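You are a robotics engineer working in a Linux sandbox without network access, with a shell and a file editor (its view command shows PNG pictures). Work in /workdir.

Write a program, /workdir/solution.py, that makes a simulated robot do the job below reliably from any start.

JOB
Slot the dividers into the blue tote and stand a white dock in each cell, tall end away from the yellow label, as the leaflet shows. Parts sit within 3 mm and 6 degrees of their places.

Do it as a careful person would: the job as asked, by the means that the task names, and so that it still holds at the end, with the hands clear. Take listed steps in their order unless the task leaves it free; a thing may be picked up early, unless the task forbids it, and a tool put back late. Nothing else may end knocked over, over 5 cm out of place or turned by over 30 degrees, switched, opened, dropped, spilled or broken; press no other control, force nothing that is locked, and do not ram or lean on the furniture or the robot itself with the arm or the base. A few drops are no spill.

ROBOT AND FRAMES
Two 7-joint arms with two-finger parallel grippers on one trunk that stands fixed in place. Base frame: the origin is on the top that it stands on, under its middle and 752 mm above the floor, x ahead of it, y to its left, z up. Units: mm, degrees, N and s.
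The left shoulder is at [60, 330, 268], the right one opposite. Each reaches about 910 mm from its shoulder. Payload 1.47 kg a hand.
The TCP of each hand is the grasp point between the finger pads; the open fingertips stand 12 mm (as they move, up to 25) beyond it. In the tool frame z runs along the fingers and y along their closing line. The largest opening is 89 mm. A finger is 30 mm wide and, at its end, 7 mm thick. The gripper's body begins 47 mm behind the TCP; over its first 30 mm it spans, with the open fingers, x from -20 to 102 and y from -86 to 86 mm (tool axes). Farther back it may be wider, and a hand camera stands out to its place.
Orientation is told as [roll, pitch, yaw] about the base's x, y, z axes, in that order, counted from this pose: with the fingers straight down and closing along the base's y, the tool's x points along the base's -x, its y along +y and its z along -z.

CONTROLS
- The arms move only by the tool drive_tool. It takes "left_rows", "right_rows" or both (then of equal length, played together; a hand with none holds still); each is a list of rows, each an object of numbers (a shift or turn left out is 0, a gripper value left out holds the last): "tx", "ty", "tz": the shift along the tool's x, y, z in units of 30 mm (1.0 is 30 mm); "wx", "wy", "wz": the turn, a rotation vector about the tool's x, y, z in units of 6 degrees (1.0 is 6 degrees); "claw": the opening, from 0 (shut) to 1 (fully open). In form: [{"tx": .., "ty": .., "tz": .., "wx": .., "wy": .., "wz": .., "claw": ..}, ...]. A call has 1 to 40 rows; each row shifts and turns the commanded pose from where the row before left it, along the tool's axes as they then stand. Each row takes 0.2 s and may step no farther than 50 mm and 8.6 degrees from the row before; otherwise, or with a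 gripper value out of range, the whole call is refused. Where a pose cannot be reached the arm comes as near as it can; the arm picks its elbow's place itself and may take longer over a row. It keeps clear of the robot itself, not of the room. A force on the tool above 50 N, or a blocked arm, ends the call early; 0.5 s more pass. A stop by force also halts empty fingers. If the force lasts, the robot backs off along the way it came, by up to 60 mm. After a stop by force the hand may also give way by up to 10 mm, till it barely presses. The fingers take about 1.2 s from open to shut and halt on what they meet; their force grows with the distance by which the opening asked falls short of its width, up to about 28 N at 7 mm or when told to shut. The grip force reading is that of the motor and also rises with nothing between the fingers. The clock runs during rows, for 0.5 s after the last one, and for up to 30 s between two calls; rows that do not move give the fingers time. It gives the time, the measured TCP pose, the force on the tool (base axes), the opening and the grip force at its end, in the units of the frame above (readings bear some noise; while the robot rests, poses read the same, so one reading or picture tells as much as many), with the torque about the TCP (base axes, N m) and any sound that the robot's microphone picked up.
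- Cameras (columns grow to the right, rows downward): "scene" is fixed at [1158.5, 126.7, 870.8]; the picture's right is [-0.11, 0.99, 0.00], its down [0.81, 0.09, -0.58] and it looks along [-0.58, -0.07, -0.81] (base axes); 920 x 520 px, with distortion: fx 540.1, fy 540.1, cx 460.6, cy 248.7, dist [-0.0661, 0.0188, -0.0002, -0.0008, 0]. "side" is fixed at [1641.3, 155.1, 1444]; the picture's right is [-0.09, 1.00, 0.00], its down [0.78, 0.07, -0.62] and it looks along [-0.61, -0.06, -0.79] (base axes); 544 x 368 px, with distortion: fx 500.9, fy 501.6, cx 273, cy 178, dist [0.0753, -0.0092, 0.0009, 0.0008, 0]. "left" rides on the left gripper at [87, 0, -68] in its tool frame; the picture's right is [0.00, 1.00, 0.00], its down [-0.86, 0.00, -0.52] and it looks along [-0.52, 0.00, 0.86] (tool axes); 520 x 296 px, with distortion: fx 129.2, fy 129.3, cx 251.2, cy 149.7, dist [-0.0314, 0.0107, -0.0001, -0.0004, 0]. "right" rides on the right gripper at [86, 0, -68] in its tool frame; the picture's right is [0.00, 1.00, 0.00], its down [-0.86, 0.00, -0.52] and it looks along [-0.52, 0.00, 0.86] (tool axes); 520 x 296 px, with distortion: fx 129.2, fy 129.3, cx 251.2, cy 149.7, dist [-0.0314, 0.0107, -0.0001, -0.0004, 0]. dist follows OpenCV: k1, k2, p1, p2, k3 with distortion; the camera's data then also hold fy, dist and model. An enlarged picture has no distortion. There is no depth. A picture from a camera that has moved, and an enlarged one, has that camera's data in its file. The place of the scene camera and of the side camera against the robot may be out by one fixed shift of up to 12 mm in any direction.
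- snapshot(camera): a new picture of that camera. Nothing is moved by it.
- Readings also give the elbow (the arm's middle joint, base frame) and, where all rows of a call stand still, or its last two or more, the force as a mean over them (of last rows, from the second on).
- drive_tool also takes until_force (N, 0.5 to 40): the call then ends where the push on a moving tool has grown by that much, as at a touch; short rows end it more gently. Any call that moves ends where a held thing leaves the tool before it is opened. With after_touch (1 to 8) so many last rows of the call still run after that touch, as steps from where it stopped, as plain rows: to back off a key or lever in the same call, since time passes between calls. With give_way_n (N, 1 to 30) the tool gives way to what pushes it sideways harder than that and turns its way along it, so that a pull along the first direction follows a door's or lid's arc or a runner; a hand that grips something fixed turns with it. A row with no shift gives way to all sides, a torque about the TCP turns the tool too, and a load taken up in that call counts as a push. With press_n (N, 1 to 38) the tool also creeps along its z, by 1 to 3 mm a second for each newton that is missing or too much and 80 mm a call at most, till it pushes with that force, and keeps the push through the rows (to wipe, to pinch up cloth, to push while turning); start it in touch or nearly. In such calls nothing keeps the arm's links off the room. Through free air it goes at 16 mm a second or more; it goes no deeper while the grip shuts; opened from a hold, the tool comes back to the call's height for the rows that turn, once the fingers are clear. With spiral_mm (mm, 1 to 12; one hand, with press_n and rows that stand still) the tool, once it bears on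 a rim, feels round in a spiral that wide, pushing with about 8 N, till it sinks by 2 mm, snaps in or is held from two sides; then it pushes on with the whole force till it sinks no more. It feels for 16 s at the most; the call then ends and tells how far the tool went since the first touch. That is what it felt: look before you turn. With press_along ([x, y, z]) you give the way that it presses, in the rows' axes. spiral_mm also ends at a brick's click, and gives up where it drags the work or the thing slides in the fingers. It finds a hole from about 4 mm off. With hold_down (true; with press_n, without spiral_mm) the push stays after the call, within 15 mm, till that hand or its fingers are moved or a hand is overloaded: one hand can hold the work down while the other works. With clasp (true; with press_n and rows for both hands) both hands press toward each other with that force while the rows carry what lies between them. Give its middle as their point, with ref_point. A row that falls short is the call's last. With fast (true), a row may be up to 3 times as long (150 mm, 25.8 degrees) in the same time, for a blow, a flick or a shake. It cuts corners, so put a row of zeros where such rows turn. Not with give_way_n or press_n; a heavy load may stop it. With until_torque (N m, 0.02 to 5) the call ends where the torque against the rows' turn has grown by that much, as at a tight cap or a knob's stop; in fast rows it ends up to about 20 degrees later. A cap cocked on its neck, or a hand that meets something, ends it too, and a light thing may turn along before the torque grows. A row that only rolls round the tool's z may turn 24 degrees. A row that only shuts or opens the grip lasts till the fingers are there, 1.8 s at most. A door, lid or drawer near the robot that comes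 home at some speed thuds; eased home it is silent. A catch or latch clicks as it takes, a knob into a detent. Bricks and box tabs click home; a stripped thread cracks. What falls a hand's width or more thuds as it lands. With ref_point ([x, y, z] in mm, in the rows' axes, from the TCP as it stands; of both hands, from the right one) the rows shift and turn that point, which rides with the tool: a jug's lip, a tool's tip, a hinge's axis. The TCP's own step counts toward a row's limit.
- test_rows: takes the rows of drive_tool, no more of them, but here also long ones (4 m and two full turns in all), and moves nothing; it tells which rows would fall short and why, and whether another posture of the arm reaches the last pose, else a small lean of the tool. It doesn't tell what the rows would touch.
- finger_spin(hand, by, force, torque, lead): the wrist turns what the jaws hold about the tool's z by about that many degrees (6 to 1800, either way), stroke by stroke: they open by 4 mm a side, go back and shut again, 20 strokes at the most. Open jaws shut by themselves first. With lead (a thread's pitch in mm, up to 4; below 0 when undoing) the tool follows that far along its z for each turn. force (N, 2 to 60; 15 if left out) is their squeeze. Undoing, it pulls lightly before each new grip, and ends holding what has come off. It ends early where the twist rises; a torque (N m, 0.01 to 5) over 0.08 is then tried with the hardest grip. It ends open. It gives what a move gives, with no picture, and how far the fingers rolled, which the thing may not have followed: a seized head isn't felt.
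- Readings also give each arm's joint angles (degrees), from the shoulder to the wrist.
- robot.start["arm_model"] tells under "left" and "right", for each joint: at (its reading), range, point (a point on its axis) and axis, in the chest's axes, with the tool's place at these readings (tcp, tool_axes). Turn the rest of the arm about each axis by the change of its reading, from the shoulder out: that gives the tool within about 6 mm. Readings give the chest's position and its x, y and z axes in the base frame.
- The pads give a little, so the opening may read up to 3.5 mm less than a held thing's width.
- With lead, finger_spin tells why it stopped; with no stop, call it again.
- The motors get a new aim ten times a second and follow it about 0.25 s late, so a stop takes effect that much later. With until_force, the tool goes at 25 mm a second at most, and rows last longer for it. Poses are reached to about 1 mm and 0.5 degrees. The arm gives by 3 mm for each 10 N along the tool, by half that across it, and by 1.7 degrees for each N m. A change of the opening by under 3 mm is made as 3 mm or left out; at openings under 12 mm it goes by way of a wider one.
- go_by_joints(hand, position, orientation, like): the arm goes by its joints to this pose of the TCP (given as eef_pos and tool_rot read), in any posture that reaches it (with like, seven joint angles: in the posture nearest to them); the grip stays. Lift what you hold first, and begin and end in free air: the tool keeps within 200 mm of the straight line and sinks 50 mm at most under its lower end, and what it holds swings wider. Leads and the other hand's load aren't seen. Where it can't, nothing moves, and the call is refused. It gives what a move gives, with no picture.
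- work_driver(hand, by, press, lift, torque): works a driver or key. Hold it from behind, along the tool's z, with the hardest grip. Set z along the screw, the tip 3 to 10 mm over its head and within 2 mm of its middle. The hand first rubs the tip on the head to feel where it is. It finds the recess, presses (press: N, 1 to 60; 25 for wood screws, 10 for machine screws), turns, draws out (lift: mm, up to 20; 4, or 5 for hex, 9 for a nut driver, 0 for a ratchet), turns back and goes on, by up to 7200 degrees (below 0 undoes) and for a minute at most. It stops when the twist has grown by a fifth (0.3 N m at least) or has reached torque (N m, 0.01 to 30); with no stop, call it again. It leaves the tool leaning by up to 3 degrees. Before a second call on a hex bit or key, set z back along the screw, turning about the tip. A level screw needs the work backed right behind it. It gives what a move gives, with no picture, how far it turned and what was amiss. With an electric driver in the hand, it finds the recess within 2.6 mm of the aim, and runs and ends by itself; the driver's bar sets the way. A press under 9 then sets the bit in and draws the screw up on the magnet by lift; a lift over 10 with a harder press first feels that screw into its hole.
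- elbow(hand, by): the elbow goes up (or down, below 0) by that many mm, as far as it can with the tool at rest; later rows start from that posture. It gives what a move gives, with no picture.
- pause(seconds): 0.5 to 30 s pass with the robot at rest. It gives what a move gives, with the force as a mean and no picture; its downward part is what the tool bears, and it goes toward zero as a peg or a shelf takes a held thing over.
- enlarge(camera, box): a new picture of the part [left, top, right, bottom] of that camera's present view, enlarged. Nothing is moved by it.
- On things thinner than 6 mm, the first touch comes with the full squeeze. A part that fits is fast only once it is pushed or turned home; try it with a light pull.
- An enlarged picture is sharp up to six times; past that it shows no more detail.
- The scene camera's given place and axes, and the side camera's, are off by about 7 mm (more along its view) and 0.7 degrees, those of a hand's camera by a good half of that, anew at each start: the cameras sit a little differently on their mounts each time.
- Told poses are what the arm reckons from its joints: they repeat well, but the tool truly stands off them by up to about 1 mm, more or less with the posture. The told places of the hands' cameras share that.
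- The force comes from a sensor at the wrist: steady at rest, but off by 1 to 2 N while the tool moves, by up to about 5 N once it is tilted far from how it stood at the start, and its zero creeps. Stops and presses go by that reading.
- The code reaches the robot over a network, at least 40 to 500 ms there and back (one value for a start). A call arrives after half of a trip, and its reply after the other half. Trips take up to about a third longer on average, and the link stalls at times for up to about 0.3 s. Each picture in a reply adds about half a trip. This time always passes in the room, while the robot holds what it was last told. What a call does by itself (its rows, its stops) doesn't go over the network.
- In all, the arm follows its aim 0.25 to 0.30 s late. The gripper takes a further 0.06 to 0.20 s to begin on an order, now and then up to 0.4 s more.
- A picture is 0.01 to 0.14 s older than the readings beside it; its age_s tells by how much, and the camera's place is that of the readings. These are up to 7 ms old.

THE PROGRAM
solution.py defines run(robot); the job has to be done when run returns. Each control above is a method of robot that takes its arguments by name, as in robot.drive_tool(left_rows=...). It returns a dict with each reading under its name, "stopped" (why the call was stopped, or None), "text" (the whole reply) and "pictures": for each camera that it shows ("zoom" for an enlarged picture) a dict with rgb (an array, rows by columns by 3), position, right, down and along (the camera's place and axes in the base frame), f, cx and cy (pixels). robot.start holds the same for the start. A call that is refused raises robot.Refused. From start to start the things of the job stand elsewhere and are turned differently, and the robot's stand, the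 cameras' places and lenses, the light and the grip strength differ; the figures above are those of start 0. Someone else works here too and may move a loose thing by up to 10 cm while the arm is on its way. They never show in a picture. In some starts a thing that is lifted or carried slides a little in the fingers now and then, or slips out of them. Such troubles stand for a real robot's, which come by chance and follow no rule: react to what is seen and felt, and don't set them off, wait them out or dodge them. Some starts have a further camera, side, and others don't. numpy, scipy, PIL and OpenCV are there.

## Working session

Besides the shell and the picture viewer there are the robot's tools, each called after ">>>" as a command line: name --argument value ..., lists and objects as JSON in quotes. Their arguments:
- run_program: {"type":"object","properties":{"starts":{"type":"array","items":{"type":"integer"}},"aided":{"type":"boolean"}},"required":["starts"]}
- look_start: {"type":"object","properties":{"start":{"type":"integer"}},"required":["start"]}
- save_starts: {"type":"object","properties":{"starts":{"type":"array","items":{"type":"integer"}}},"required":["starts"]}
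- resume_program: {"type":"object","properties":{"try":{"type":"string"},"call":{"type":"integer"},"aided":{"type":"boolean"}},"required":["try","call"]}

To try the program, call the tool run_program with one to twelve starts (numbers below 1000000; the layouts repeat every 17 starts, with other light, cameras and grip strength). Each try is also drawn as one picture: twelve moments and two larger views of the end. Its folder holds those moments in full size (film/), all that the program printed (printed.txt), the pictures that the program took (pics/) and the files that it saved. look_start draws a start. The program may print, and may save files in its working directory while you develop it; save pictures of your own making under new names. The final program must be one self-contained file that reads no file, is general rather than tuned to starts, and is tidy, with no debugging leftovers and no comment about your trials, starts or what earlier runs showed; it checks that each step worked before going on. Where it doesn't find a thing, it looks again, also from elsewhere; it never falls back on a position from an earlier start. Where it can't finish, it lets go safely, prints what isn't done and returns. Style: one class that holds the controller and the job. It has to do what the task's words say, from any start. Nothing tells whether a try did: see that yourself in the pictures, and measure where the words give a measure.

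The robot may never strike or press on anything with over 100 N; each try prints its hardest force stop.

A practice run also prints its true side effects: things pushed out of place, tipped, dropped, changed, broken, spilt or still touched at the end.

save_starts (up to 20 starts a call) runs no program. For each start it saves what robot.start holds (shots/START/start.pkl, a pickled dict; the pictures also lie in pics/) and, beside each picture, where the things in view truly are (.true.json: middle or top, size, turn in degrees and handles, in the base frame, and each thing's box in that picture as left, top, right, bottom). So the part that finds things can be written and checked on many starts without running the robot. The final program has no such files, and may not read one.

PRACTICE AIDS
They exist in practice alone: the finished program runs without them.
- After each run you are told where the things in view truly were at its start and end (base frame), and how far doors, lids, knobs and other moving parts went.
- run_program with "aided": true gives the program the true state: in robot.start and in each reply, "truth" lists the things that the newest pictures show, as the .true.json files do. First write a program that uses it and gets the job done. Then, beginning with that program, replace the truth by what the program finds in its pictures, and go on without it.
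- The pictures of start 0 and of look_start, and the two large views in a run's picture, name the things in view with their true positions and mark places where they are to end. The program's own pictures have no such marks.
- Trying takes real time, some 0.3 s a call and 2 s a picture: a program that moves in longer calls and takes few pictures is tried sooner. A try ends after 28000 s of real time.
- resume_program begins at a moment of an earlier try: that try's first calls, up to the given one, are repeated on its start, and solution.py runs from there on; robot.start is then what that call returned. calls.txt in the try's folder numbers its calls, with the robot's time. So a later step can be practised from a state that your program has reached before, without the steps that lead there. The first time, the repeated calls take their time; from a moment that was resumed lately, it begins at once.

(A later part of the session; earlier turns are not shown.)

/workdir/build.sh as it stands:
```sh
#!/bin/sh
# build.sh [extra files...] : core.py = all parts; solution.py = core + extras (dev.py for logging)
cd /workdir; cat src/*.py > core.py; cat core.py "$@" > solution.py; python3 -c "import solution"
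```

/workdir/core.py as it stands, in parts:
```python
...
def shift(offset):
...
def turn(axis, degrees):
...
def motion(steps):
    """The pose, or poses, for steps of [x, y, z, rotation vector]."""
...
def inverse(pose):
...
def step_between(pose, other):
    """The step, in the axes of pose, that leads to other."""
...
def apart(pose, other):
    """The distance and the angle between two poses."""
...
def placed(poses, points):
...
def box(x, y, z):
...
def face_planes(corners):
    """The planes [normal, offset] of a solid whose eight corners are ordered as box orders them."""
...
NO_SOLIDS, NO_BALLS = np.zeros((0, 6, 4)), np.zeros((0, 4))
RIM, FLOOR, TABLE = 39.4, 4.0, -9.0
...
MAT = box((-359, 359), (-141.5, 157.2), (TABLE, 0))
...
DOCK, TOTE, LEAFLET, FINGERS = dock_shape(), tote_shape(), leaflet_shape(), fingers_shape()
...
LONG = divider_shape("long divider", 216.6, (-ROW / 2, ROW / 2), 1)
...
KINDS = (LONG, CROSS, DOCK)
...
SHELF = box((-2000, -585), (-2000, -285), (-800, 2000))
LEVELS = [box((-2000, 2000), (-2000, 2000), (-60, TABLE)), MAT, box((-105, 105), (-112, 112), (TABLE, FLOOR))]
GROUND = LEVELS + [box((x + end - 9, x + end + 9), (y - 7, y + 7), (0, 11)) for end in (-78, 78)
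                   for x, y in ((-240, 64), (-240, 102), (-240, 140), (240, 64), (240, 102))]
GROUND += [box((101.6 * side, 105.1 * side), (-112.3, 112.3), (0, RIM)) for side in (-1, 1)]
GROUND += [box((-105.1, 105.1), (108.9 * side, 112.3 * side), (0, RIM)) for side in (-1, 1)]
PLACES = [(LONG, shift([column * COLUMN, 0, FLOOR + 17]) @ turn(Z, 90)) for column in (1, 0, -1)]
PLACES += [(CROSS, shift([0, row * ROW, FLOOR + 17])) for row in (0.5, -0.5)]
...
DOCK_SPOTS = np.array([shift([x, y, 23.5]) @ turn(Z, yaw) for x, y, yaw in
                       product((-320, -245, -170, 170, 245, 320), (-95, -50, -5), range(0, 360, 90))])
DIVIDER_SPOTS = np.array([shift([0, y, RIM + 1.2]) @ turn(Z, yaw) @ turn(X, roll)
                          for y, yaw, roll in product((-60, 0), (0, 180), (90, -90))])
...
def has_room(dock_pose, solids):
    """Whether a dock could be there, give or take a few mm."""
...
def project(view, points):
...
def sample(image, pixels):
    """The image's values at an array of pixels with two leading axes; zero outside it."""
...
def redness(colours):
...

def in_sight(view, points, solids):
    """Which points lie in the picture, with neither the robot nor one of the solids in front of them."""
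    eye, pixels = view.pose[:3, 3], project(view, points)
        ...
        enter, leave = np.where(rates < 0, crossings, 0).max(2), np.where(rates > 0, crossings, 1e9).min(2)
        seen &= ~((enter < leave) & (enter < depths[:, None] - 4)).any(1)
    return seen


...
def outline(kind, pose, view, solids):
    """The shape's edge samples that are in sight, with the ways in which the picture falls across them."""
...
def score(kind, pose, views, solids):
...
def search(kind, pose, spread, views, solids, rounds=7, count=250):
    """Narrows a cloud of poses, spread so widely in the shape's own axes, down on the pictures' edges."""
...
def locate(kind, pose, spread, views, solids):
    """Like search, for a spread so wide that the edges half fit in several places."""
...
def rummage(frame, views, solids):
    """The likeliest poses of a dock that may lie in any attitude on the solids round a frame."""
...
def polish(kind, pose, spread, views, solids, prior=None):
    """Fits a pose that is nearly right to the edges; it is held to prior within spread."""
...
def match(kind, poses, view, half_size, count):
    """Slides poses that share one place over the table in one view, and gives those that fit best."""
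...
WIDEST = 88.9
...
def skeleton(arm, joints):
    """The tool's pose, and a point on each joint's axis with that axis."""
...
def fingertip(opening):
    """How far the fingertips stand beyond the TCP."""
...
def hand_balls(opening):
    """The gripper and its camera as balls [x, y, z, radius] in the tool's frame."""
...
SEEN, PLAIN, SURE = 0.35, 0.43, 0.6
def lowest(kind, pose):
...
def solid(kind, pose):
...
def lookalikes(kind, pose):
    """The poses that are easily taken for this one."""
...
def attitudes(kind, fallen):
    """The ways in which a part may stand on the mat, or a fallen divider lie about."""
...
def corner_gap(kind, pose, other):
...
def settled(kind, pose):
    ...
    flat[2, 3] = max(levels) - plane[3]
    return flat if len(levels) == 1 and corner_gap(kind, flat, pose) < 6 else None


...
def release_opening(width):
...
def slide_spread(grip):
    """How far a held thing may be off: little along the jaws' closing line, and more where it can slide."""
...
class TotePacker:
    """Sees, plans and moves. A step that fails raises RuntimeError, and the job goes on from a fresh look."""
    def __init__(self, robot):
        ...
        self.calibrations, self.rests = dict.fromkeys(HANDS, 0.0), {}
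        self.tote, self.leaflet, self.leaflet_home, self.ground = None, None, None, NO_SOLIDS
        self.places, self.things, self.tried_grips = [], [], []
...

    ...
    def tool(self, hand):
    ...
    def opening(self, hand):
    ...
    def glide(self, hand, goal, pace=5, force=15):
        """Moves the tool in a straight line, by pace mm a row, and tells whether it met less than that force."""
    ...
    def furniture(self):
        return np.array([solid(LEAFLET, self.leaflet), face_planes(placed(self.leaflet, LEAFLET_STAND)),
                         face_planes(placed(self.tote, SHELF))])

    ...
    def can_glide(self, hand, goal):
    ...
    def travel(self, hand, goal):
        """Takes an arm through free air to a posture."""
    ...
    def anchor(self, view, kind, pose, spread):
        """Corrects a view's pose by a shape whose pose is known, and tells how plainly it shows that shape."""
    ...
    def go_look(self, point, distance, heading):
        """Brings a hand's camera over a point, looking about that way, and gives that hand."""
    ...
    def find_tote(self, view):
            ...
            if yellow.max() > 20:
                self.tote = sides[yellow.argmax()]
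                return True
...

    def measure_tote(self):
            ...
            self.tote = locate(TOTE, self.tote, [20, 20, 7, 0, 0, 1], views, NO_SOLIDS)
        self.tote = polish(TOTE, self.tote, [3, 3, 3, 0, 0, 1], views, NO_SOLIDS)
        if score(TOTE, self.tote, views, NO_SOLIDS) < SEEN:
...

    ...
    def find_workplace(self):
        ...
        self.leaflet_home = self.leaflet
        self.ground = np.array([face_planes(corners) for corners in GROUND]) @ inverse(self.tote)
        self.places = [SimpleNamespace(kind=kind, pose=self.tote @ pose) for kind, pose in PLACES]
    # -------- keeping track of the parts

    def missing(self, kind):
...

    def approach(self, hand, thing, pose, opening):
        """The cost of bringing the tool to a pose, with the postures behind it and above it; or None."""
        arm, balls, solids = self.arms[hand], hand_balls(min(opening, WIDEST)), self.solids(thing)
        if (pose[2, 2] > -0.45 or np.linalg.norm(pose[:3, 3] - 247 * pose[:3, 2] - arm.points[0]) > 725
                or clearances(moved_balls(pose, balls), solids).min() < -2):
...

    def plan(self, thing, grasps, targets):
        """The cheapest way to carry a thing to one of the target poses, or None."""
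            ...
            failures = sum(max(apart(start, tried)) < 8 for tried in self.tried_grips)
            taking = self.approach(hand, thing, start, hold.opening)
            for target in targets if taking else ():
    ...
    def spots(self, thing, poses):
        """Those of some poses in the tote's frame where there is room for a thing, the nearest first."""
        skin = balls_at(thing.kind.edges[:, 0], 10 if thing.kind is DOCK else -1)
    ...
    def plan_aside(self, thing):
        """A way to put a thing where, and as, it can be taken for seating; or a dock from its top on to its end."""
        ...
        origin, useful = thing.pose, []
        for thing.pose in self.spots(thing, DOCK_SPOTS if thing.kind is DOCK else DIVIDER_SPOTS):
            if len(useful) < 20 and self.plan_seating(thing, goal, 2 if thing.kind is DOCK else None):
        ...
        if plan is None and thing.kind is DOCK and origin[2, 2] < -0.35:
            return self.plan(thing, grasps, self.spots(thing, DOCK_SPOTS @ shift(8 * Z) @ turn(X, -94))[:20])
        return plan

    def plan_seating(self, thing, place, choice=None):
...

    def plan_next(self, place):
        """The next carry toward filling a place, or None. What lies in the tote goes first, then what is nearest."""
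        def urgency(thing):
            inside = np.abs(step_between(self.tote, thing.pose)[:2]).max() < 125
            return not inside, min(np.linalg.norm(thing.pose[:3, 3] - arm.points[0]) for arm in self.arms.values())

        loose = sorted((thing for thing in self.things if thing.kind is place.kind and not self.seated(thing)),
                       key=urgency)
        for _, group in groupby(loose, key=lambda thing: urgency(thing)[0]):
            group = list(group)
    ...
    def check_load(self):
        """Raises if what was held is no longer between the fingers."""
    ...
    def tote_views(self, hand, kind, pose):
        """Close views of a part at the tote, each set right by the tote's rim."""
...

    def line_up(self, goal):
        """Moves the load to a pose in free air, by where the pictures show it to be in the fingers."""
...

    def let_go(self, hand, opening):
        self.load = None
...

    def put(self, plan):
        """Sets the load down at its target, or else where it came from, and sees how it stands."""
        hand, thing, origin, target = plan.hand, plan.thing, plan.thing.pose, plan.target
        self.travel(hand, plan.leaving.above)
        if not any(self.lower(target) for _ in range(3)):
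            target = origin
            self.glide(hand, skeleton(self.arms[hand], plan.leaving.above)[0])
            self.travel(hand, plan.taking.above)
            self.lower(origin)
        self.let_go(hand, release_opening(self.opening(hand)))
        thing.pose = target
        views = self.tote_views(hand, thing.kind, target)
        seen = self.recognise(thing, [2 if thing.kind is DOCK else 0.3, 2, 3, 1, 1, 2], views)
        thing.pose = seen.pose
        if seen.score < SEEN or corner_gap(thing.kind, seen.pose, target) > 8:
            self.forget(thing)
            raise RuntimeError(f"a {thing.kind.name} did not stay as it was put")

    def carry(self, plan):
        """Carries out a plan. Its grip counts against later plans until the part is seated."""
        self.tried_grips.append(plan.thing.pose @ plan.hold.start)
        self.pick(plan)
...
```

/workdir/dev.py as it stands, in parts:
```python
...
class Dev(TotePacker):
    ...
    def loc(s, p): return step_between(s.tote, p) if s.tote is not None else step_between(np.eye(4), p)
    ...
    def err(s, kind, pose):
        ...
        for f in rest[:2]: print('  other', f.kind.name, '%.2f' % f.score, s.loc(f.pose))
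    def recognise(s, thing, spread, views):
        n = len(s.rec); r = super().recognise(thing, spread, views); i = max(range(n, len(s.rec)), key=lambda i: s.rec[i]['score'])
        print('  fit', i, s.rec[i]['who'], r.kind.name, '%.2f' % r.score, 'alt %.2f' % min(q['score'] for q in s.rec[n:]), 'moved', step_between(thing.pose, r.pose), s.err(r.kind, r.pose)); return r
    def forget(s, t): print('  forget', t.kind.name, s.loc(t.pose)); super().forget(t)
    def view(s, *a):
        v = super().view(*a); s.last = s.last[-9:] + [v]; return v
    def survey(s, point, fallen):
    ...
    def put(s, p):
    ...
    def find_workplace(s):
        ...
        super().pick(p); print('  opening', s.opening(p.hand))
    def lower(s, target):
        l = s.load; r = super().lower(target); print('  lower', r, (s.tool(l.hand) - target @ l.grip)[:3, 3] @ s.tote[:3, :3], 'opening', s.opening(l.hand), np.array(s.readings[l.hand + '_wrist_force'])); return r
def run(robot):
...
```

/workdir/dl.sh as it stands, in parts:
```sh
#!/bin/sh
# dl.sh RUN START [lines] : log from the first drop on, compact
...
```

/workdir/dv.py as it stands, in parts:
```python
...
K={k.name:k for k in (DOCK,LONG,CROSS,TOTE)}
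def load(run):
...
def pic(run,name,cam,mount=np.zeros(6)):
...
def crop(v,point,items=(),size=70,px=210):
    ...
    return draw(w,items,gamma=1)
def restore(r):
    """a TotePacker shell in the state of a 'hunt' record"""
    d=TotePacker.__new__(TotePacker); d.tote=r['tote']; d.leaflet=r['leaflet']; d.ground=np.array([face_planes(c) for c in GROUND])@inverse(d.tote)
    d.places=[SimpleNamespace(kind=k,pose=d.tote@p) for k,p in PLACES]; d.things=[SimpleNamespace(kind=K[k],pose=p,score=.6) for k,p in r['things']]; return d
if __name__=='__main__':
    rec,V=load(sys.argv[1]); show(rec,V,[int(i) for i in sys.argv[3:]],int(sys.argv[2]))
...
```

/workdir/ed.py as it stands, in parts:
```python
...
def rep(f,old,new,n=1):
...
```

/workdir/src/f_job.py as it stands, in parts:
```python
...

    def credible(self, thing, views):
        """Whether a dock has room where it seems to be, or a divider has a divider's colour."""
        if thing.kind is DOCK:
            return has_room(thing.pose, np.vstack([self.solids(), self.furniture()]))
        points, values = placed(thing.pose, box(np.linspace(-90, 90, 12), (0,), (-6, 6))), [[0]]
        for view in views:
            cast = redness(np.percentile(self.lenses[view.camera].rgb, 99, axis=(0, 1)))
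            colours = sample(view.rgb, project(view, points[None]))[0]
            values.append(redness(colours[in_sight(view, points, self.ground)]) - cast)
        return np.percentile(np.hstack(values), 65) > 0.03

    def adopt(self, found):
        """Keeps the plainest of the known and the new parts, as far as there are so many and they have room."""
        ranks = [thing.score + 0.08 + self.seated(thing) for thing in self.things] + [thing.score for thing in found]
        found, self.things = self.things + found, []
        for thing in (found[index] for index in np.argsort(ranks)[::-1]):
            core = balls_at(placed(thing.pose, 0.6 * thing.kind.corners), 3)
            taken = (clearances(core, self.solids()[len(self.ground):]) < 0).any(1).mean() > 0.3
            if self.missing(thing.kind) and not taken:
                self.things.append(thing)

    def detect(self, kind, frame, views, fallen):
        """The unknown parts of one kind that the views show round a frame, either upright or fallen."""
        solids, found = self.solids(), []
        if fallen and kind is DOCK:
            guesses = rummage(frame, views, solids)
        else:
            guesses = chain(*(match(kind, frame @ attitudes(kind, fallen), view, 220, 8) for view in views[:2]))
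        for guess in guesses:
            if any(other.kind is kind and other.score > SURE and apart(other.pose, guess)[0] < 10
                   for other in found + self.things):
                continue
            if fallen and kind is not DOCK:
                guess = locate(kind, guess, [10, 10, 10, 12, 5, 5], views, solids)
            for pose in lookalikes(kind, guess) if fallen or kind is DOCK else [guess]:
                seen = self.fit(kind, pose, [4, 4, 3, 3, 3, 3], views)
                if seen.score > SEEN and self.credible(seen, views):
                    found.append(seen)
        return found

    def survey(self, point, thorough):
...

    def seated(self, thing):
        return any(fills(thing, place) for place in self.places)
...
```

```bash
cd /workdir && rm -f v/a.png && cat > t35.py <<'E'
from dv import *
rec,V=load('022_start202')
for i,r in enumerate(rec):
    if r['kind']=='dock' and r['score']>.5 and np.abs(step_between(r['tote'],r['out'])[:2]-[303.1,166.6]).max()<.2:
        print(i,r['score'],[len(outline(DOCK,r['out'],V[k],r['solids']).points) for k in r['views']])
        mont([crop(V[k],r['out'][:3,3],[(DOCK,r['out'],r['solids'],(0,0,255))],70,200) for k in r['views']],'v/a.png',6,1)
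# visible counts and scores of true/false dock candidates
T=[];F=[]
for run in runs('022'):
    rec,V=load(run)
    for r in rec:
        if r['who']=='survey' and r['kind']=='dock' and r['score']>.43 and r['spread'][0]>2:
            n=sorted(len(outline(DOCK,r['out'],V[k],r['solids']).points) for k in r['views'])
            d=min(np.linalg.norm(t['centre']-r['out'][:3,3]) for t in r['truth'] if 'dock' in t['name']); l=step_between(r['tote'],r['out'])
            if d<5: T.append((sum(n),n[-2],r['score']))
            elif d>25 and not(l[0]>280 and abs(l[1])<60): F.append((sum(n),n[-2],round(r['score'],2),*l[:2].round()))
print(np.percentile(T,[0,1,5,50],axis=0)); print(np.array(F).tolist()[:30])
E
OMP_NUM_THREADS=1 python3 t35.py
```

```text
457 0.6091860427718864 [117, 117, 131, 117]
[[378.   71.    0.4]
 [382.   71.6   0.5]
 [422.8 108.9   0.5]
 [468.  117.    0.7]]
[[468.0, 117.0, 0.7, 312.0, 175.0], [222.0, 52.0, 0.44, -226.0, -93.0], [482.0, 117.0, 0.6, 303.0, 167.0], [473.0, 117.0, 0.56, 304.0, 168.0], [482.0, 117.0, 0.61, 303.0, 167.0], [482.0, 117.0, 0.64, 303.0, 167.0], [468.0, 117.0, 0.7, 311.0, 171.0], [715.0, 125.0, 0.44, -174.0, 23.0], [713.0, 125.0, 0.45, -173.0, 23.0], [375.0, 92.0, 0.43, -173.0, 21.0], [375.0, 92.0, 0.43, -173.0, 21.0], [439.0, 74.0, 0.52, -25.0, 28.0]]
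```

View /workdir/v/a.png

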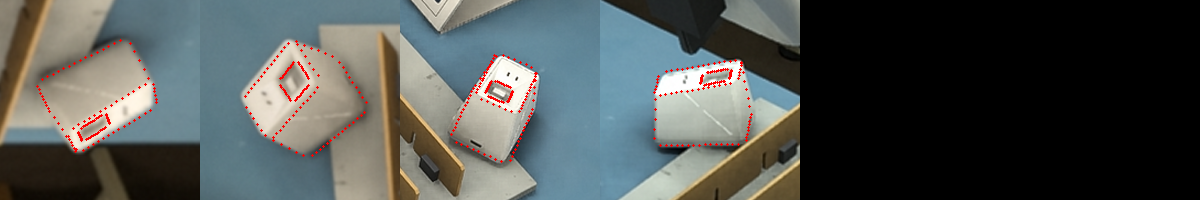

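```bash
cd /workdir && cp -r src v/src_ctx6a && python3 - <<'E'
from ed import *
cut('a','LEVELS = [','PLACES = [(LONG','''LEVELS = [box((-2000, 2000), (-2000, 2000), (-60, TABLE)), MAT, box((-105, 105), (-112, 112), (TABLE, FLOOR))]
RACKS = [box((x + end - 9, x + end + 9), (y - 7, y + 7), (0, 11)) for end in (-78, 78)
         for x, y in ((-240, 64), (-240, 102), (-240, 140), (240, 64), (240, 102))]
WALLS = [box((101.6 * side, 105.1 * side), (-112.3, 112.3), (0, RIM)) for side in (-1, 1)]
WALLS += [box((-105.1, 105.1), (108.9 * side, 112.3 * side), (0, RIM)) for side in (-1, 1)]
''')
rep('b','''def in_sight(view, points, solids):
    """Which points lie in the picture, with neither the robot nor one of the solids in front of them."""''','''def in_sight(view, points, solids, behind=-4):
    """Which points lie in the picture, with neither the robot nor a solid in front of them or that far behind."""''')
rep('b','(enter < depths[:, None] - 4)','(enter < depths[:, None] + behind)')
rep('e','self.tote, self.leaflet, self.leaflet_home, self.ground = None, None, None, NO_SOLIDS','self.mat, self.tote, self.leaflet, self.leaflet_home, self.ground = None, None, None, None, NO_SOLIDS')
rep('e','face_planes(placed(self.tote, SHELF))','face_planes(placed(self.mat, SHELF))')
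rep('e','''                self.tote = sides[yellow.argmax()]''','''                self.mat = self.tote = sides[yellow.argmax()]''')
rep('e','''        self.tote = polish(TOTE, self.tote, [3, 3, 3, 0, 0, 1], views, NO_SOLIDS)''','''        self.mat = self.tote = polish(TOTE, self.tote, [3, 3, 3, 0, 0, 1], views, NO_SOLIDS)''')
cut('e','        self.ground = np.array([face_planes',None,'''        self.set_tote(self.tote)

    def set_tote(self, pose):
        """Takes the tote, with all that is seated in it, to stand at a pose."""
        for thing in filter(self.seated, self.things):
            thing.pose = pose @ inverse(self.tote) @ thing.pose
        self.tote = pose
        self.ground = np.array([face_planes(placed(self.mat, corners)) for corners in LEVELS + RACKS] +
                               [face_planes(placed(pose, corners)) for corners in WALLS])
        self.places = [SimpleNamespace(kind=kind, pose=pose @ place) for kind, place in PLACES]

    def follow_tote(self, views):
        """Notices if the tote, which stands loose on its mat, has been pushed along."""
        spread = [5, 5, 0, 0, 0, 1.5]
        pose = polish(TOTE, search(TOTE, self.tote, spread, views, NO_SOLIDS), spread, views, NO_SOLIDS, self.tote)
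        before, after = (score(TOTE, either, views, NO_SOLIDS) for either in (self.tote, pose))
        if corner_gap(TOTE, pose, self.tote) > 3 and after > max(SEEN, before + 0.15):
            self.set_tote(pose)

''')
rep('e','return flat if len(levels) == 1 and corner_gap','return flat if (len(levels) == 1 or kind is not DOCK) and corner_gap')
cut('f','    def credible','    def seated','''    def credible(self, thing, views):
        """Whether a dock has room where it seems to be, or a divider shows brown that is no other divider's."""
        if thing.kind is DOCK:
            return has_room(thing.pose, np.vstack([self.solids(), self.furniture()]))
        others = np.array([solid(other.kind, other.pose) for other in self.things if other.kind is not DOCK])
        points, values = placed(thing.pose, box(np.linspace(-90, 90, 12), (0,), (-6, 6))), [[0]]
        for view in views:
            cast = redness(np.percentile(self.lenses[view.camera].rgb, 99, axis=(0, 1)))
            brown = redness(sample(view.rgb, project(view, points[None]))[0]) - cast
            shown = in_sight(view, points, self.solids()[len(LEVELS):])
            values.append((brown * in_sight(view, points, others, 1000))[shown])
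        self.stat = np.hstack(values)
        return np.percentile(np.hstack(values), 65) > 0.03

    def adopt(self, found, views):
        """Keeps the credible ones of some new parts. Where that makes too many of a kind, the faintest goes."""
        for thing in sorted(found, key=lambda thing: -thing.score):
            if self.credible(thing, views):
                self.things.append(thing)
            if self.missing(thing.kind) < 0:
                self.forget(min((other for other in self.things if other.kind is thing.kind),
                                key=lambda other: other.score + self.seated(other) - 0.08 * (other is thing)))

    def detect(self, kind, frame, views, fallen):
        """The unknown parts of one kind that the views may show round a frame, either upright or fallen."""
        solids, found = self.solids(), []
        if fallen and kind is DOCK:
            guesses = rummage(frame, views, solids)
        else:
            guesses = chain(*(match(kind, frame @ attitudes(kind, fallen), view, 220, 8) for view in views[:2]))
        for guess in guesses:
            if any(other.kind is kind and other.score > SURE and apart(other.pose, guess)[0] < 10
                   for other in found + self.things):
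                continue
            if fallen and kind is not DOCK:
                guess = locate(kind, guess, [10, 10, 10, 12, 5, 5], views, solids)
            for pose in lookalikes(kind, guess) if fallen or kind is DOCK else [guess]:
                seen = self.fit(kind, pose, [4, 4, 3, 3, 3, 3], views)
                if seen.score > SEEN and self.credible(seen, views):
                    found.append(seen)
        return found

    def survey(self, point, thorough):
        """Takes stock round a point from several sides, if thorough of fallen parts too; gives what shows faintly."""
        frame = shift([*point[:2], self.tote[2, 3]]) @ turn(Z, self.heading())
        region, views, found = placed(frame, box((-130, 130), (-190, 190), (20,))), [], []
        for heading in (0, 90, 180, -90) if thorough else (0, 180):
            views.append(self.view(self.go_look(frame[:3, 3], 220, self.heading() + heading), region))
        views += [self.view(camera, region) for camera in self.fixed_cameras]
        self.follow_tote(views)
        for kind in filter(self.missing, KINDS):
            upright = self.detect(kind, frame, views, False)
            found += upright
            if thorough and not (kind is DOCK and any(thing.score > SURE for thing in upright)):
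                found += self.detect(kind, frame, views, True)
        self.adopt([thing for thing in found if thing.score > PLAIN], views)
        at_work = [place.kind for place in self.open_places()[:1]]
        for thing in self.things:
            if (np.linalg.norm(thing.pose[:2, 3] - point[:2]) < 150
                    and (thing.kind is at_work[0] or not self.seated(thing))
                    and self.fit(thing.kind, thing.pose, np.full(6, 1.5), views, thing).score < 0.8 * SEEN):
                self.forget(thing)
        return [thing for thing in found if thing.score <= PLAIN and self.credible(thing, views)]

    def find_parts(self, hints):
        """Looks round until every part shows plainly, first at the hints; in the end a fainter one will do."""
        near = list(placed(self.mat, box((-250, 250), (10,), (0,))))
        far = list(placed(self.mat, box((0, -330, 330), (-110, 130), (0,))))
        faint = []
        for point, thorough in chain(product(hints, [True]), product(near + far, [False]), product(far + near, [True])):
            if any(map(self.missing, KINDS)):
                faint += self.survey(point, thorough)
        self.things += sorted((thing for thing in faint if self.missing(thing.kind)), key=lambda thing: thing.score)[-1:]

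''')
rep('f','''        at_work = [place.kind for place in self.open_places()[:1]]
''','''        at_work = (self.open_places() + self.places[-1:])[0].kind
''')
rep('f','thing.kind is at_work[0] or','thing.kind is at_work or')
rep('f','''        for view in views:
            self.anchor(view, TOTE''','''        self.follow_tote(views)
        for view in views:
            self.anchor(view, TOTE''')
E
grep -n "self.tote @\|target" src/f_job.py | cut -c1-170
```

```text
16:            pose = polish(kind, self.tote @ flat, level_spread(flat, 2, 2), views, solids)
126:    def plan(self, thing, grasps, targets):
127:        """The cheapest way to carry a thing to one of the target poses, or None."""
135:            for target in targets if taking else ():
136:                leaving = self.approach(hand, thing, target @ hold.held, release_opening(hold.width))
141:                        best = SimpleNamespace(cost=cost, thing=thing, hand=hand, hold=hold, target=target,
149:        return sorted((pose for pose in self.tote @ poses if clearances(moved_balls(pose, skin), solids).min() > 0),
265:    def lower(self, target):
266:        """Lowers the load on to a target pose, and tells whether it came down there."""
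268:        rise = 8 + max(0, self.tote[2, 3] + RIM - lowest(load.thing.kind, target))
269:        self.line_up(shift(rise * Z) @ target)
270:        self.glide(load.hand, shift(-1.5 * Z) @ target @ load.grip, pace=3, force=8)
271:        short = self.tool(load.hand)[2, 3] - (target @ load.grip)[2, 3]
283:        """Sets the load down at its target, or else where it came from, and sees how it stands."""
284:        hand, thing, origin, target = plan.hand, plan.thing, plan.thing.pose, plan.target
286:        if not any(self.lower(target) for _ in range(3)):
287:            target = origin
292:        thing.pose = target
293:        views = self.tote_views(hand, thing.kind, target)
296:        if seen.score < SEEN or corner_gap(thing.kind, seen.pose, target) > 8:
```

```bash
cd /workdir && python3 - <<'E'
from ed import *
cut('f','    def line_up','    def let_go','''    def line_up(self, rise):
        """Moves the load to that far above its target, by where the pictures show it to be in the fingers."""
        load, thing = self.load, self.load.thing
        self.glide(load.hand, shift(rise * Z) @ load.target @ load.grip)
        for _ in range(3):
            self.check_load()
            thing.pose = self.tool(load.hand) @ inverse(load.grip)
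            views = self.tote_views(load.hand, thing.kind, thing.pose)
            seen = self.fit(thing.kind, thing.pose, slide_spread(load.grip), views, thing)
            goal, grip = shift(rise * Z) @ load.target, inverse(seen.pose) @ self.tool(load.hand)
            if seen.score > SEEN and max(apart(grip, load.hold.held)) < 15 and self.can_glide(load.hand, goal @ grip):
                load.grip = grip
            self.glide(load.hand, goal @ load.grip)
            if corner_gap(seen.kind, seen.pose, goal) < 1.2:
                break

    def lower(self):
        """Lowers the load on to its target, and tells whether it came down there."""
        load = self.load
        rise = 8 + max(0, self.tote[2, 3] + RIM - lowest(load.thing.kind, load.target))
        self.line_up(rise)
        self.glide(load.hand, shift(-1.5 * Z) @ load.target @ load.grip, pace=3, force=8)
        short = self.tool(load.hand)[2, 3] - (load.target @ load.grip)[2, 3]
        if short > 8:
            self.check_load()
            self.glide(load.hand, shift((rise - short) * Z) @ self.tool(load.hand))
        return short <= 8

''')
cut('f','    def put','    def carry','''    def put(self, plan):
        """Sets the load down at its target and sees how it stands; what will not go down there is taken back."""
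        hand, thing, origin = plan.hand, plan.thing, plan.thing.pose
        self.travel(hand, plan.leaving.above)
        if not any(self.lower() for _ in range(3)):
            if not plan.hold.draw:
                self.glide(hand, skeleton(self.arms[hand], plan.leaving.above)[0])
                self.travel(hand, plan.taking.above)
                plan.target = origin
                self.lower()
            raise RuntimeError(f"a {thing.kind.name} would not go down")
        self.let_go(hand, release_opening(self.opening(hand)))
        thing.pose = plan.target
        views = self.tote_views(hand, thing.kind, thing.pose)
        seen = self.recognise(thing, [2 if thing.kind is DOCK else 0.3, 2, 3, 1, 1, 2], views)
        if seen.score < SEEN or corner_gap(thing.kind, seen.pose, thing.pose) > 8:
            self.forget(thing)
            raise RuntimeError(f"a {thing.kind.name} did not stay as it was put")
        thing.pose = seen.pose

''')
rep('f','''        """Those of some poses in the tote's frame where there is room for a thing, the nearest first."""''','''        """Those of some poses where there is room for a thing, the nearest first."""''')
rep('f','for pose in self.tote @ poses if','for pose in poses if')
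rep('f','self.spots(thing, DOCK_SPOTS if thing.kind is DOCK else DIVIDER_SPOTS)','self.spots(thing, self.mat @ DOCK_SPOTS if thing.kind is DOCK else self.tote @ DIVIDER_SPOTS)')
rep('f','''            return self.plan(thing, grasps, self.spots(thing, DOCK_SPOTS @ shift(8 * Z) @ turn(X, -94))[:20])
''','''            on_end = self.mat @ DOCK_SPOTS @ shift(8 * Z) @ turn(X, -94)
            return self.plan(thing, grasps, self.spots(thing, on_end)[:20])
''')
cut('f','    def plan_next','        loose = sorted','''    def plan_next(self, place):
        """The next carry toward filling a place, or None."""
        def urgency(thing):
            """What lies in the tote or on top of something goes first, then what is nearest."""
            x, y, z = step_between(self.tote, thing.pose)[:3]
            can_wait = max(abs(x), abs(y)) > 125 and z + lowest(thing.kind, np.eye(4)) < 5
            return can_wait, min(np.linalg.norm(thing.pose[:3, 3] - arm.points[0]) for arm in self.arms.values())

''')
rep('f','''    def approach(self, hand, thing, pose, opening):
        """The cost of bringing the tool to a pose, with the postures behind it and above it; or None."""
        arm, balls, solids = self.arms[hand], hand_balls(min(opening, WIDEST)), self.solids(thing)
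''','''    def approach(self, hand, thing, pose, *openings):
        """The cost of bringing the tool to a pose, with the postures behind it and above it; or None."""
        arm, solids = self.arms[hand], self.solids(thing)
        balls = np.vstack([hand_balls(min(opening, WIDEST)) for opening in openings])
''')
rep('f','self.approach(hand, thing, start, hold.opening)','self.approach(hand, thing, start, hold.opening, hold.opening if hold.draw else hold.width)')
cut('dev.py','    def adopt','    def recognise','''    def adopt(s, found, views):
        old = list(s.things); s.quiet = 1; super().adopt(found, views); s.quiet = 0; has = lambda t, L: any(t is o for o in L)
        for t in s.things:
            if not has(t, old): print('  adopt', t.kind.name, '%.2f' % t.score, s.loc(t.pose), s.err(t.kind, t.pose))
        for t in old:
            if not has(t, s.things): print('  replaced', t.kind.name, '%.2f' % t.score, s.loc(t.pose))
        rest = sorted((f for f in found if all(np.linalg.norm(f.pose[:3, 3] - t.pose[:3, 3]) > 20 for t in s.things)), key=lambda f: -f.score)
        for f in rest[:2]: print('  other', f.kind.name, '%.2f' % f.score, s.loc(f.pose))
    def set_tote(s, pose):
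        if s.places: print('TOTEMOVED', s.n, s.loc(pose))
        super().set_tote(pose)
''')
rep('dev.py',"def forget(s, t): print('  forget', t.kind.name, s.loc(t.pose)); super().forget(t)","""def forget(s, t):
        if not getattr(s, 'quiet', 0): print('  forget', t.kind.name, s.loc(t.pose))
        super().forget(t)""")
rep('dev.py','def lower(s, target):','def lower(s):')
rep('dev.py','r = super().lower(target);','r = super().lower(); target = l.target;')
rep('e','''        """Takes the tote, with all that is seated in it, to stand at a pose."""
        for thing in filter(self.seated, self.things):
            thing.pose = pose @ inverse(self.tote) @ thing.pose
''','''        """Takes the tote to stand at a pose; what is seated in it or on its way to it goes along."""
        for thing in filter(self.seated, self.things):
            thing.pose = pose @ inverse(self.tote) @ thing.pose
        if self.load:
            self.load.target = pose @ inverse(self.tote) @ self.load.target
''')
cut('dv.py','def restore',"if __name__",'''def restore(r):
    """a TotePacker shell in the state of a 'hunt' record"""
    d=TotePacker.__new__(TotePacker); d.mat=d.tote=r['tote']; d.leaflet=r.get('leaflet'); d.things=[]; d.load=None; d.set_tote(d.tote)
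    d.things=[SimpleNamespace(kind=K[k],pose=p,score=.6) for k,p in r.get('things',[])]; return d
''')
E
./build.sh dev.py
cat > t37.py <<'E'
"""brown statistic of real and phantom divider candidates"""
from dv import *
from multiprocessing import Pool
def job(run):
    rec,V=load(run); out=[]; j=0
    for i,h in enumerate(rec):
        if h['who']!='hunt': continue
        d=restore(h); d.lenses={c:pic(run,'000_'+c,c) for c in {V[k].camera for k in h['views']}}
        for v in d.lenses.values(): v.rgb=np.percentile(v.rgb,99,axis=(0,1))[None,None]
        C=[r for r in rec[j:i] if r['who']=='survey' and 'divider' in r['kind'] and r['spread'][0]>2 and r['score']>PLAIN]; j=i
        for r in sorted(C,key=lambda r:-r['score']):
            t=SimpleNamespace(kind=K[r['kind']],pose=r['out'],score=r['score']); d.credible(t,[V[k] for k in r['views']])
            real=min(np.linalg.norm(q['centre']-t.pose[:3,3]) for q in r['truth'] if r['kind'] in q['name'])<8 and all(apart(o.pose,t.pose)[0]>16 for o in d.things)
            if real: d.things.append(t)
            out.append((real,len(d.stat),*(100*np.percentile(d.stat,[35,50,65])),100*r['score'],lowest(t.kind,t.pose)-d.tote[2,3],*step_between(d.tote,t.pose)[:2],int(run[9:])))
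        V.clear()
    return out
with Pool(2) as p: A=np.array(sum(p.map(job,runs('018')+runs('022')+runs('015')[7:8],1),[]))
np.save('v/brown.npy',A); R=A[A[:,0]>0]; F=A[A[:,0]==0]; print(len(R),len(F)); print(R[np.argsort(R[:,3])[:10]]); print(F[np.argsort(-F[:,3])[:16]]); print(np.sort(R[:,6])[:5],np.sort(R[:,1])[:5])
E
OMP_NUM_THREADS=1 timeout 570 python3 t37.py
```

```text
144 1187
[[   1.    34.     0.     0.     4.    54.3    0.1  240.1   69.4  203. ]
 [   1.   133.     1.9    5.6    7.7   62.1   37.4   66.1   45.2  204. ]
 [   1.    97.     6.     6.3    6.6   68.7   -0.   239.    64.2   23. ]
 [   1.    97.     6.1    6.3    6.5   75.2   -0.  -238.9   63.5   23. ]
 [   1.    92.     6.1    6.6    7.    68.    -0.   239.1  102.2   23. ]
 [   1.    91.     6.1    6.6    7.    47.5   -0.   239.7   64.1  203. ]
 [   1.    97.     6.3    6.6    6.8   76.    -0.  -239.   139.1   23. ]
 [   1.    97.     6.5    6.8    7.    75.    -0.  -239.1  101.5   23. ]
 [   1.    97.     7.     7.2    7.6   57.3   -0.   239.    65.2   13. ]
 [   1.   125.     6.3    7.2    8.2   58.3   -3.1  201.9   72.7  203. ]]
[[   0.   145.     8.5    9.3    9.5   80.6  -15.4 -261.3   11.8  202. ]
 [   0.   145.     8.4    9.3    9.5   76.   -14.8 -261.    11.4  202. ]
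 [   0.   121.     5.8    6.7    7.1   54.8   -6.8  241.2   65.7  203. ]
 [   0.   126.     5.7    6.5    7.    54.2   -3.9  240.7   65.8  203. ]
 [   0.   125.     5.7    6.3    7.1   51.7   -4.2  237.6   65.7  203. ]
 [   0.   129.     0.     6.3    6.9   49.6   -3.2  240.2   66.3  203. ]
 [   0.   121.     0.     6.3    6.8   57.    -2.8  202.8   66.2  203. ]
 [   0.   121.     0.     6.2    6.9   59.9   -2.9  202.3   66.2  203. ]
 [   0.   121.     0.     6.2    6.9   59.8   -2.9  202.5   66.1  203. ]
 [   0.   121.     0.     6.2    6.9   59.9   -2.8  202.1   66.2  203. ]
 [   0.   121.     0.     6.1    6.9   57.    -2.8  202.6   66.2  203. ]
 [   0.   129.     0.     6.1    6.8   48.3   -2.9  239.3   66.3  203. ]
 [   0.   121.     0.     4.9    6.6   56.9   -2.7  202.    66.4  203. ]
 [   0.     7.     1.4    3.2    3.4   55.    -0.5  202.1   74.3  203. ]
 [   0.   116.     2.9    3.1    3.3   57.8  -25.9 -197.  -239.5  202. ]
 [   0.   128.     2.7    3.1    3.3   48.6  -15.9 -135.7 -239.6  202. ]]
[-12.2  -6.8  -6.6  -6.1  -5.4] [34. 58. 75. 77. 81.]
```

```bash
cd /workdir && python3 - <<'E'
import numpy as np
A=np.load('v/brown.npy'); R=A[A[:,0]>0]
print({int(s):round(R[R[:,-1]==s,3].min(),1) for s in np.unique(R[:,-1])})
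from ed import *
rep('f','''        self.stat = np.hstack(values)
        return np.percentile(np.hstack(values), 65) > 0.03''','''        return np.median(np.hstack(values)) > 0.035''')
E
./build.sh dev.py
cat > t38.py <<'E'
"""follow_tote on logged views: false alarms and recovery from a shifted prior"""
from dv import *
from multiprocessing import Pool
def job(run):
    rec,V=load(run); M={}; out=[]; rnd=np.random.default_rng(0)
    for r in rec:
        if r['who']=='hunt':
            for k in r['views']: M[V[k].camera]=inverse(V[k].told)@V[k].pose
    for i,r in enumerate(rec):
        if r['who']=='hunt' or r['who'] in('line_up','put') and (i%4==0 or '201' in run):
            vs=[V[k] for k in r['views']]
            if any(v.camera not in M for v in vs): continue
            for v in vs: v.pose=v.told@M[v.camera]
            d=restore(r); d.follow_tote(vs); a=step_between(r['tote'],d.tote); ref=d.tote
            if np.abs(a).max()>.01: print(run,i,r['who'],'moved',a[[0,1,5]])
            if r['who']!='hunt':
                d.tote=ref@motion([*rnd.uniform(-9,9,2),0,0,0,rnd.uniform(-3,3)]); d.follow_tote(vs); out.append(corner_gap(TOTE,ref,d.tote))
            V.clear()
    return out
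with Pool(2) as p: A=np.array(sum(p.map(job,runs('018')+runs('022'),1),[]))
print(len(A),np.percentile(A,[50,80,90,95,99]))
E
OMP_NUM_THREADS=1 timeout 570 python3 t38.py | awk '{k=$1; n[k]++; if(n[k]<=4) print}'
```

```text
{13: np.float64(7.2), 14: np.float64(7.3), 15: np.float64(7.6), 16: np.float64(7.4), 17: np.float64(8.4), 18: np.float64(8.2), 19: np.float64(7.8), 21: np.float64(9.2), 22: np.float64(7.5), 23: np.float64(6.3), 24: np.float64(7.7), 27: np.float64(7.7), 200: np.float64(8.0), 201: np.float64(7.6), 202: np.float64(7.8), 203: np.float64(0.0), 204: np.float64(5.6), 205: np.float64(8.4), 206: np.float64(7.9), 207: np.float64(8.2)}
022_start201 138 put moved [-20.4  -5.6  -6.5]
022_start201 185 hunt moved [-10.4  -7.7  -6. ]
022_start201 188 put moved [-20.4  -5.6  -6.5]
022_start201 235 hunt moved [-10.4  -7.8  -6. ]
271 [ 1.1  1.4  1.6  1.8 17.4]
```

```bash
cd /workdir && python3 - <<'E'
from ed import *
cut('e','        spread = [5, 5, 0, 0, 0, 1.5]',None,'''        before = score(TOTE, self.tote, views, NO_SOLIDS)
        if before < PLAIN:
            pose = locate(TOTE, self.tote, [12, 12, 0, 0, 0, 3], views, NO_SOLIDS)
            pose = polish(TOTE, pose, [3, 3, 0, 0, 0, 1], views, NO_SOLIDS)
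            if corner_gap(TOTE, pose, self.tote) > 3 and score(TOTE, pose, views, NO_SOLIDS) > max(PLAIN, before + 0.2):
                self.set_tote(pose)

''')
rep('t38.py',"d=restore(r); d.follow_tote(vs)","d=restore(r); b=score(TOTE,d.tote,vs,NO_SOLIDS); b3=score(TOTE,d.tote@shift([4,0,0]),vs,NO_SOLIDS); d.follow_tote(vs)")
rep('t38.py',"out.append(corner_gap(TOTE,ref,d.tote))","out.append((corner_gap(TOTE,ref,d.tote),b,b3))")
rep('t38.py',"i%4==0 or","i%8==0 or")
rep('t38.py',"uniform(-9,9,2),0,0,0,rnd.uniform(-3,3)","uniform(-20,20,2),0,0,0,rnd.uniform(-6,6)")
rep('t38.py',"[50,80,90,95,99])","[1,5,10,50,80,90,95,99],axis=0).T*[[1],[100],[100]]")
E
./build.sh dev.py; OMP_NUM_THREADS=1 timeout 570 python3 t38.py | awk '{k=$1; n[k]++; if(n[k]<=8) print}'
```

```text
144 [[ 0.3  0.4  0.5  1.2  1.5  8.5 25.3 37. ]
 [ 1.1  7.4 37.3 50.8 57.3 60.6 63.1 65. ]
 [-0.2  2.   9.6 20.4 27.3 30.1 32.8 36.8]]
```

```bash
cd /workdir && python3 - <<'E'
from ed import *
rep('e','max(PLAIN, before + 0.2)','max(SEEN, before + 0.15)')
E
./build.sh dev.py; OMP_NUM_THREADS=1 timeout 570 python3 t38.py | awk '{k=$1; n[k]++; if(n[k]<=8) print}'; rm -f v/a.png; cat > t35.py <<'E'
from dv import *
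rec,V=load('022_start201'); ims=[]
for i in (134,185):
    r=rec[i]; ims+=[crop(V[k],r['tote'][:3,3],[(TOTE,r['tote'],NO_SOLIDS,(0,0,255))],190,330) for k in (r['views'][0],r['views'][1],r['views'][4])]
mont(ims,'v/a.png',3,1)
E
python3 t35.py
```

```text
022_start201 138 put moved [-20.5  -5.6  -6.6]
022_start201 185 hunt moved [-10.4  -7.5  -6.2]
022_start201 188 put moved [-20.6  -5.6  -6.6]
022_start201 235 hunt moved [-10.4  -7.3  -6.3]
144 [[ 0.1  0.4  0.5  1.2  1.5  1.6 20.8 33.9]
 [ 1.1  7.4 37.3 50.8 57.3 60.6 63.1 65. ]
 [-0.2  2.   9.6 20.4 27.3 30.1 32.8 36.8]]
```

View /workdir/v/a.png

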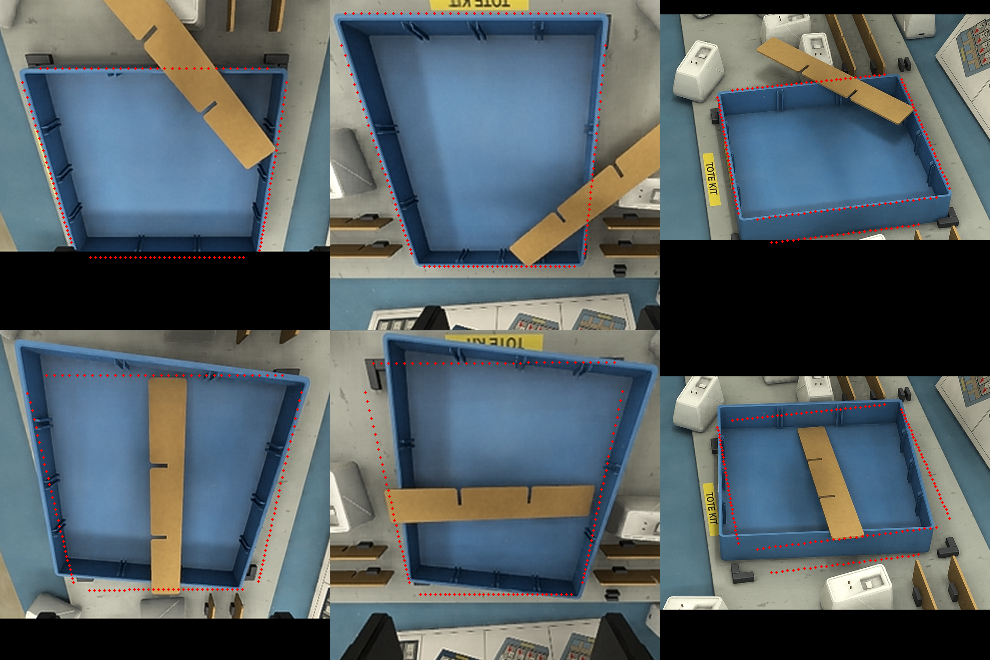

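```bash
cd /workdir && cp v/src_ctx6a/a_geom.py src/a_geom.py && python3 - <<'E'
from ed import *
rep('e','self.mat, self.tote, self.leaflet, self.leaflet_home, self.ground = None, None, None, None, NO_SOLIDS','self.tote, self.leaflet, self.leaflet_home, self.ground = None, None, None, NO_SOLIDS')
rep('e','face_planes(placed(self.mat, SHELF))','face_planes(placed(self.tote, SHELF))')
rep('e','self.mat = self.tote =','self.tote =',2)
cut('e','        self.set_tote(self.tote)',None,'''        self.ground = np.array([face_planes(corners) for corners in GROUND]) @ inverse(self.tote)
        self.places = [SimpleNamespace(kind=kind, pose=self.tote @ pose) for kind, pose in PLACES]

''')
rep('f','        self.follow_tote(views)\n','',2)
rep('f','''        """Those of some poses where there is room for a thing, the nearest first."""''','''        """Those of some poses in the tote's frame where there is room for a thing, the nearest first."""''')
rep('f','for pose in poses if clear','for pose in self.tote @ poses if clear')
rep('f','self.spots(thing, self.mat @ DOCK_SPOTS if thing.kind is DOCK else self.tote @ DIVIDER_SPOTS)','self.spots(thing, DOCK_SPOTS if thing.kind is DOCK else DIVIDER_SPOTS)')
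rep('f','''            on_end = self.mat @ DOCK_SPOTS @ shift(8 * Z) @ turn(X, -94)
            return self.plan(thing, grasps, self.spots(thing, on_end)[:20])
''','''            return self.plan(thing, grasps, self.spots(thing, DOCK_SPOTS @ shift(8 * Z) @ turn(X, -94))[:20])
''')
rep('f','self.mat','self.tote',2)
cut('dev.py','    def set_tote','    def recognise','')
cut('dv.py','def restore',"if __name__",'''def restore(r):
    """a TotePacker shell in the state of a 'hunt' record"""
    d=TotePacker.__new__(TotePacker); d.tote=r['tote']; d.leaflet=r['leaflet']; d.ground=np.array([face_planes(c) for c in GROUND])@inverse(d.tote)
    d.places=[SimpleNamespace(kind=k,pose=d.tote@p) for k,p in PLACES]; d.things=[SimpleNamespace(kind=K[k],pose=p,score=.6) for k,p in r['things']]; return d
''')
E
./build.sh dev.py
cat > t39.py <<'E'
"""planning for fallen parts seen in logs: t39.py RUN ; prints the plan chosen for each adopted stray"""
from sim import *
import re
from multiprocessing import Pool
def job(run):
    rec,V=load(run); n=int(run[9:])%17; d=Dry(n); d.find_workplace(); out=[]; seen=[]
    for i,r in enumerate(rec):
        if r['who']!='hunt' or not r['fallen']: continue
        j=max(k for k in range(i) if rec[k]['who']!='survey'); C=[q for q in rec[j+1:i] if any(q['kind'] in t['name'] and np.linalg.norm(t['centre']-q['out'][:3,3])<5 for t in r['lost'])]
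        if not C or len(r['lost'])>2: continue
        q=max(C,key=lambda q:q['score']); M=d.tote@inverse(r['tote']); th=SimpleNamespace(kind=K[q['kind']],pose=M@q['out'],score=1)
        if any(apart(th.pose,p)[0]<6 for p in seen): continue
        seen.append(th.pose); th=d.fit(th.kind,th.pose)
        d.things=[SimpleNamespace(kind=K[k],pose=M@p,score=.6) for k,p in r['things']]+[th]; t=time.time()
        pl=next(p for p in d.open_places() if p.kind is th.kind); p=d.plan_seating(th,pl) or d.plan_aside(th)
        print(run[9:],i,th.kind.name[:5],step_between(d.tote,th.pose).round(),p and (p.hand[0],'%.1f %.1f %.1f'%(p.hold.cost,p.taking.cost,p.leaving.cost),p.hold.width,p.hold.opening,(p.hold.held@shift(fingertip(p.hold.width)*Z))[:3,3]),'%.0fs'%(time.time()-t),flush=True)
with Pool(2) as p: p.map(job,runs(sys.argv[1]),1)
E
OMP_NUM_THREADS=1 timeout 570 python3 t39.py 022 | sed 's/  */ /g' | sort -n
```

```text
200 167 long [-122. 36. 45. 95. 34. 24.] ('l', '-4.8 0.0 0.0', 34, 50, array([-25., -9., 0.])) 1s
201 134 long [-106. 28. 42. 88. 34. 31.] ('l', '-2.0 0.4 0.1', 34, 41, array([50., -9., 0.])) 2s
201 185 long [ 1. 1. 28. 87. -7. 5.] ('l', '-6.5 0.0 0.0', 34, 50, array([ 0., -9., 0.])) 1s
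202 148 long [-171. 64. 39. 77. 14. 23.] ('l', '-6.5 1.8 0.0', 34, 50, array([ 0., -9., 0.])) 1s
202 200 long [-18. -8. 8. 96. 55. 41.] None 1s
202 251 long [-29. 69. 30. 91. 51. 63.] ('l', '-5.4 0.1 0.0', 34, 41, array([ 0., -9., 0.])) 1s
202 656 long [-260. 11. 1. -81. -48. 48.] ('l', '1.9 11.3 0.0', 34, 50, array([75. , 2.2, 0. ])) 2s
203 142 long [-206. 55. 30. 128. 2. 16.] ('r', '-1.5 0.0 0.0', 34, 50, array([75., -9., 0.])) 1s
203 195 long [-205. 48. 29. -123. -9. -10.] ('l', '-6.5 1.3 0.0', 34, 50, array([0., 9., 0.])) 1s
203 247 long [-240. 66. 17. 0. -0. 0.] ('r', '8.0 0.0 0.0', 2.4, 22.4, array([-62., 0., 1.])) 0s
203 294 long [-244. 65. 28. -1. -0. -0.] ('r', '-2.0 0.0 0.0', 2.4, 22.4, array([-12., 0., 1.])) 0s
203 341 long [-108. 9. 42. -3. -117. -135.] ('r', '-4.8 2.6 0.0', 34, 50, array([-25., -9., 0.])) 2s
203 396 cross [ 202. 73. 34. 0. -168. -1.] None 1s
204 137 long [-184. 90. 50. -0. -0. 17.] ('l', '-2.0 0.0 0.0', 2.4, 22.4, array([-12., 0., 1.])) 0s
204 185 long [-74. 15. 32. 89. 46. 22.] ('l', '-4.8 0.0 0.0', 34, 50, array([25., -9., 0.])) 1s
204 242 long [-205. 46. 37. 4. -11. 8.] ('l', '-2.0 0.2 0.0', 2.4, 22.4, array([12., 0., 1.])) 0s
204 299 cross [66. 45. 57. -0. -1. 2.] ('l', '-2.0 0.0 0.0', 2.4, 22.4, array([-25.7, 0. , 1. ])) 0s
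204 347 cross [220. 53. 17. -0. -0. 0.] ('l', '-1.2 4.4 0.0', 2.4, 14.4, array([-25.7, 0. , 1. ])) 0s
205 138 long [-214. 134. 11. -84. -1. 1.] None 1s
205 219 long [-167. 8. 48. 93. 24. 27.] ('l', '20.0 10.2 1.3', 2.4, 40.4, array([ 12. , 0. , -12.5])) 0s
206 134 long [-78. 18. 33. 90. 47. 20.] ('l', '-4.8 0.0 0.0', 34, 50, array([25., -9., 0.])) 1s
206 192 long [-168. 51. 60. 0. 2. 27.] ('l', '-2.0 0.0 0.0', 2.4, 22.4, array([-12., 0., 1.])) 0s
206 245 long [-135. 89. 1. -67. -73. 73.] ('l', '1.9 11.4 0.0', 34, 50, array([75. , 2.2, 0. ])) 1s
207 149 dock [-249. 2. 23. -0. 0. -4.] ('l', '11.1 3.5 0.0', 61, 87, array([-0., -0., 16.])) 2s
207 181 dock [-44. -20. 61. -1. 3. -1.] ('r', '-2.0 0.0 1.0', 35, 59, array([ 0. , 2. , 10.5])) 0s
207 213 dock [-73. 1. 42. -2. 48. 0.] ('r', '8.5 10.7 0.0', 35, 59, array([ 0., 9., 14.])) 1s
207 252 dock [150. -1. 23. -0. 0. -15.] ('r', '-2.0 0.0 1.0', 35, 59, array([ 0. , 2. , 10.5])) 0s
```

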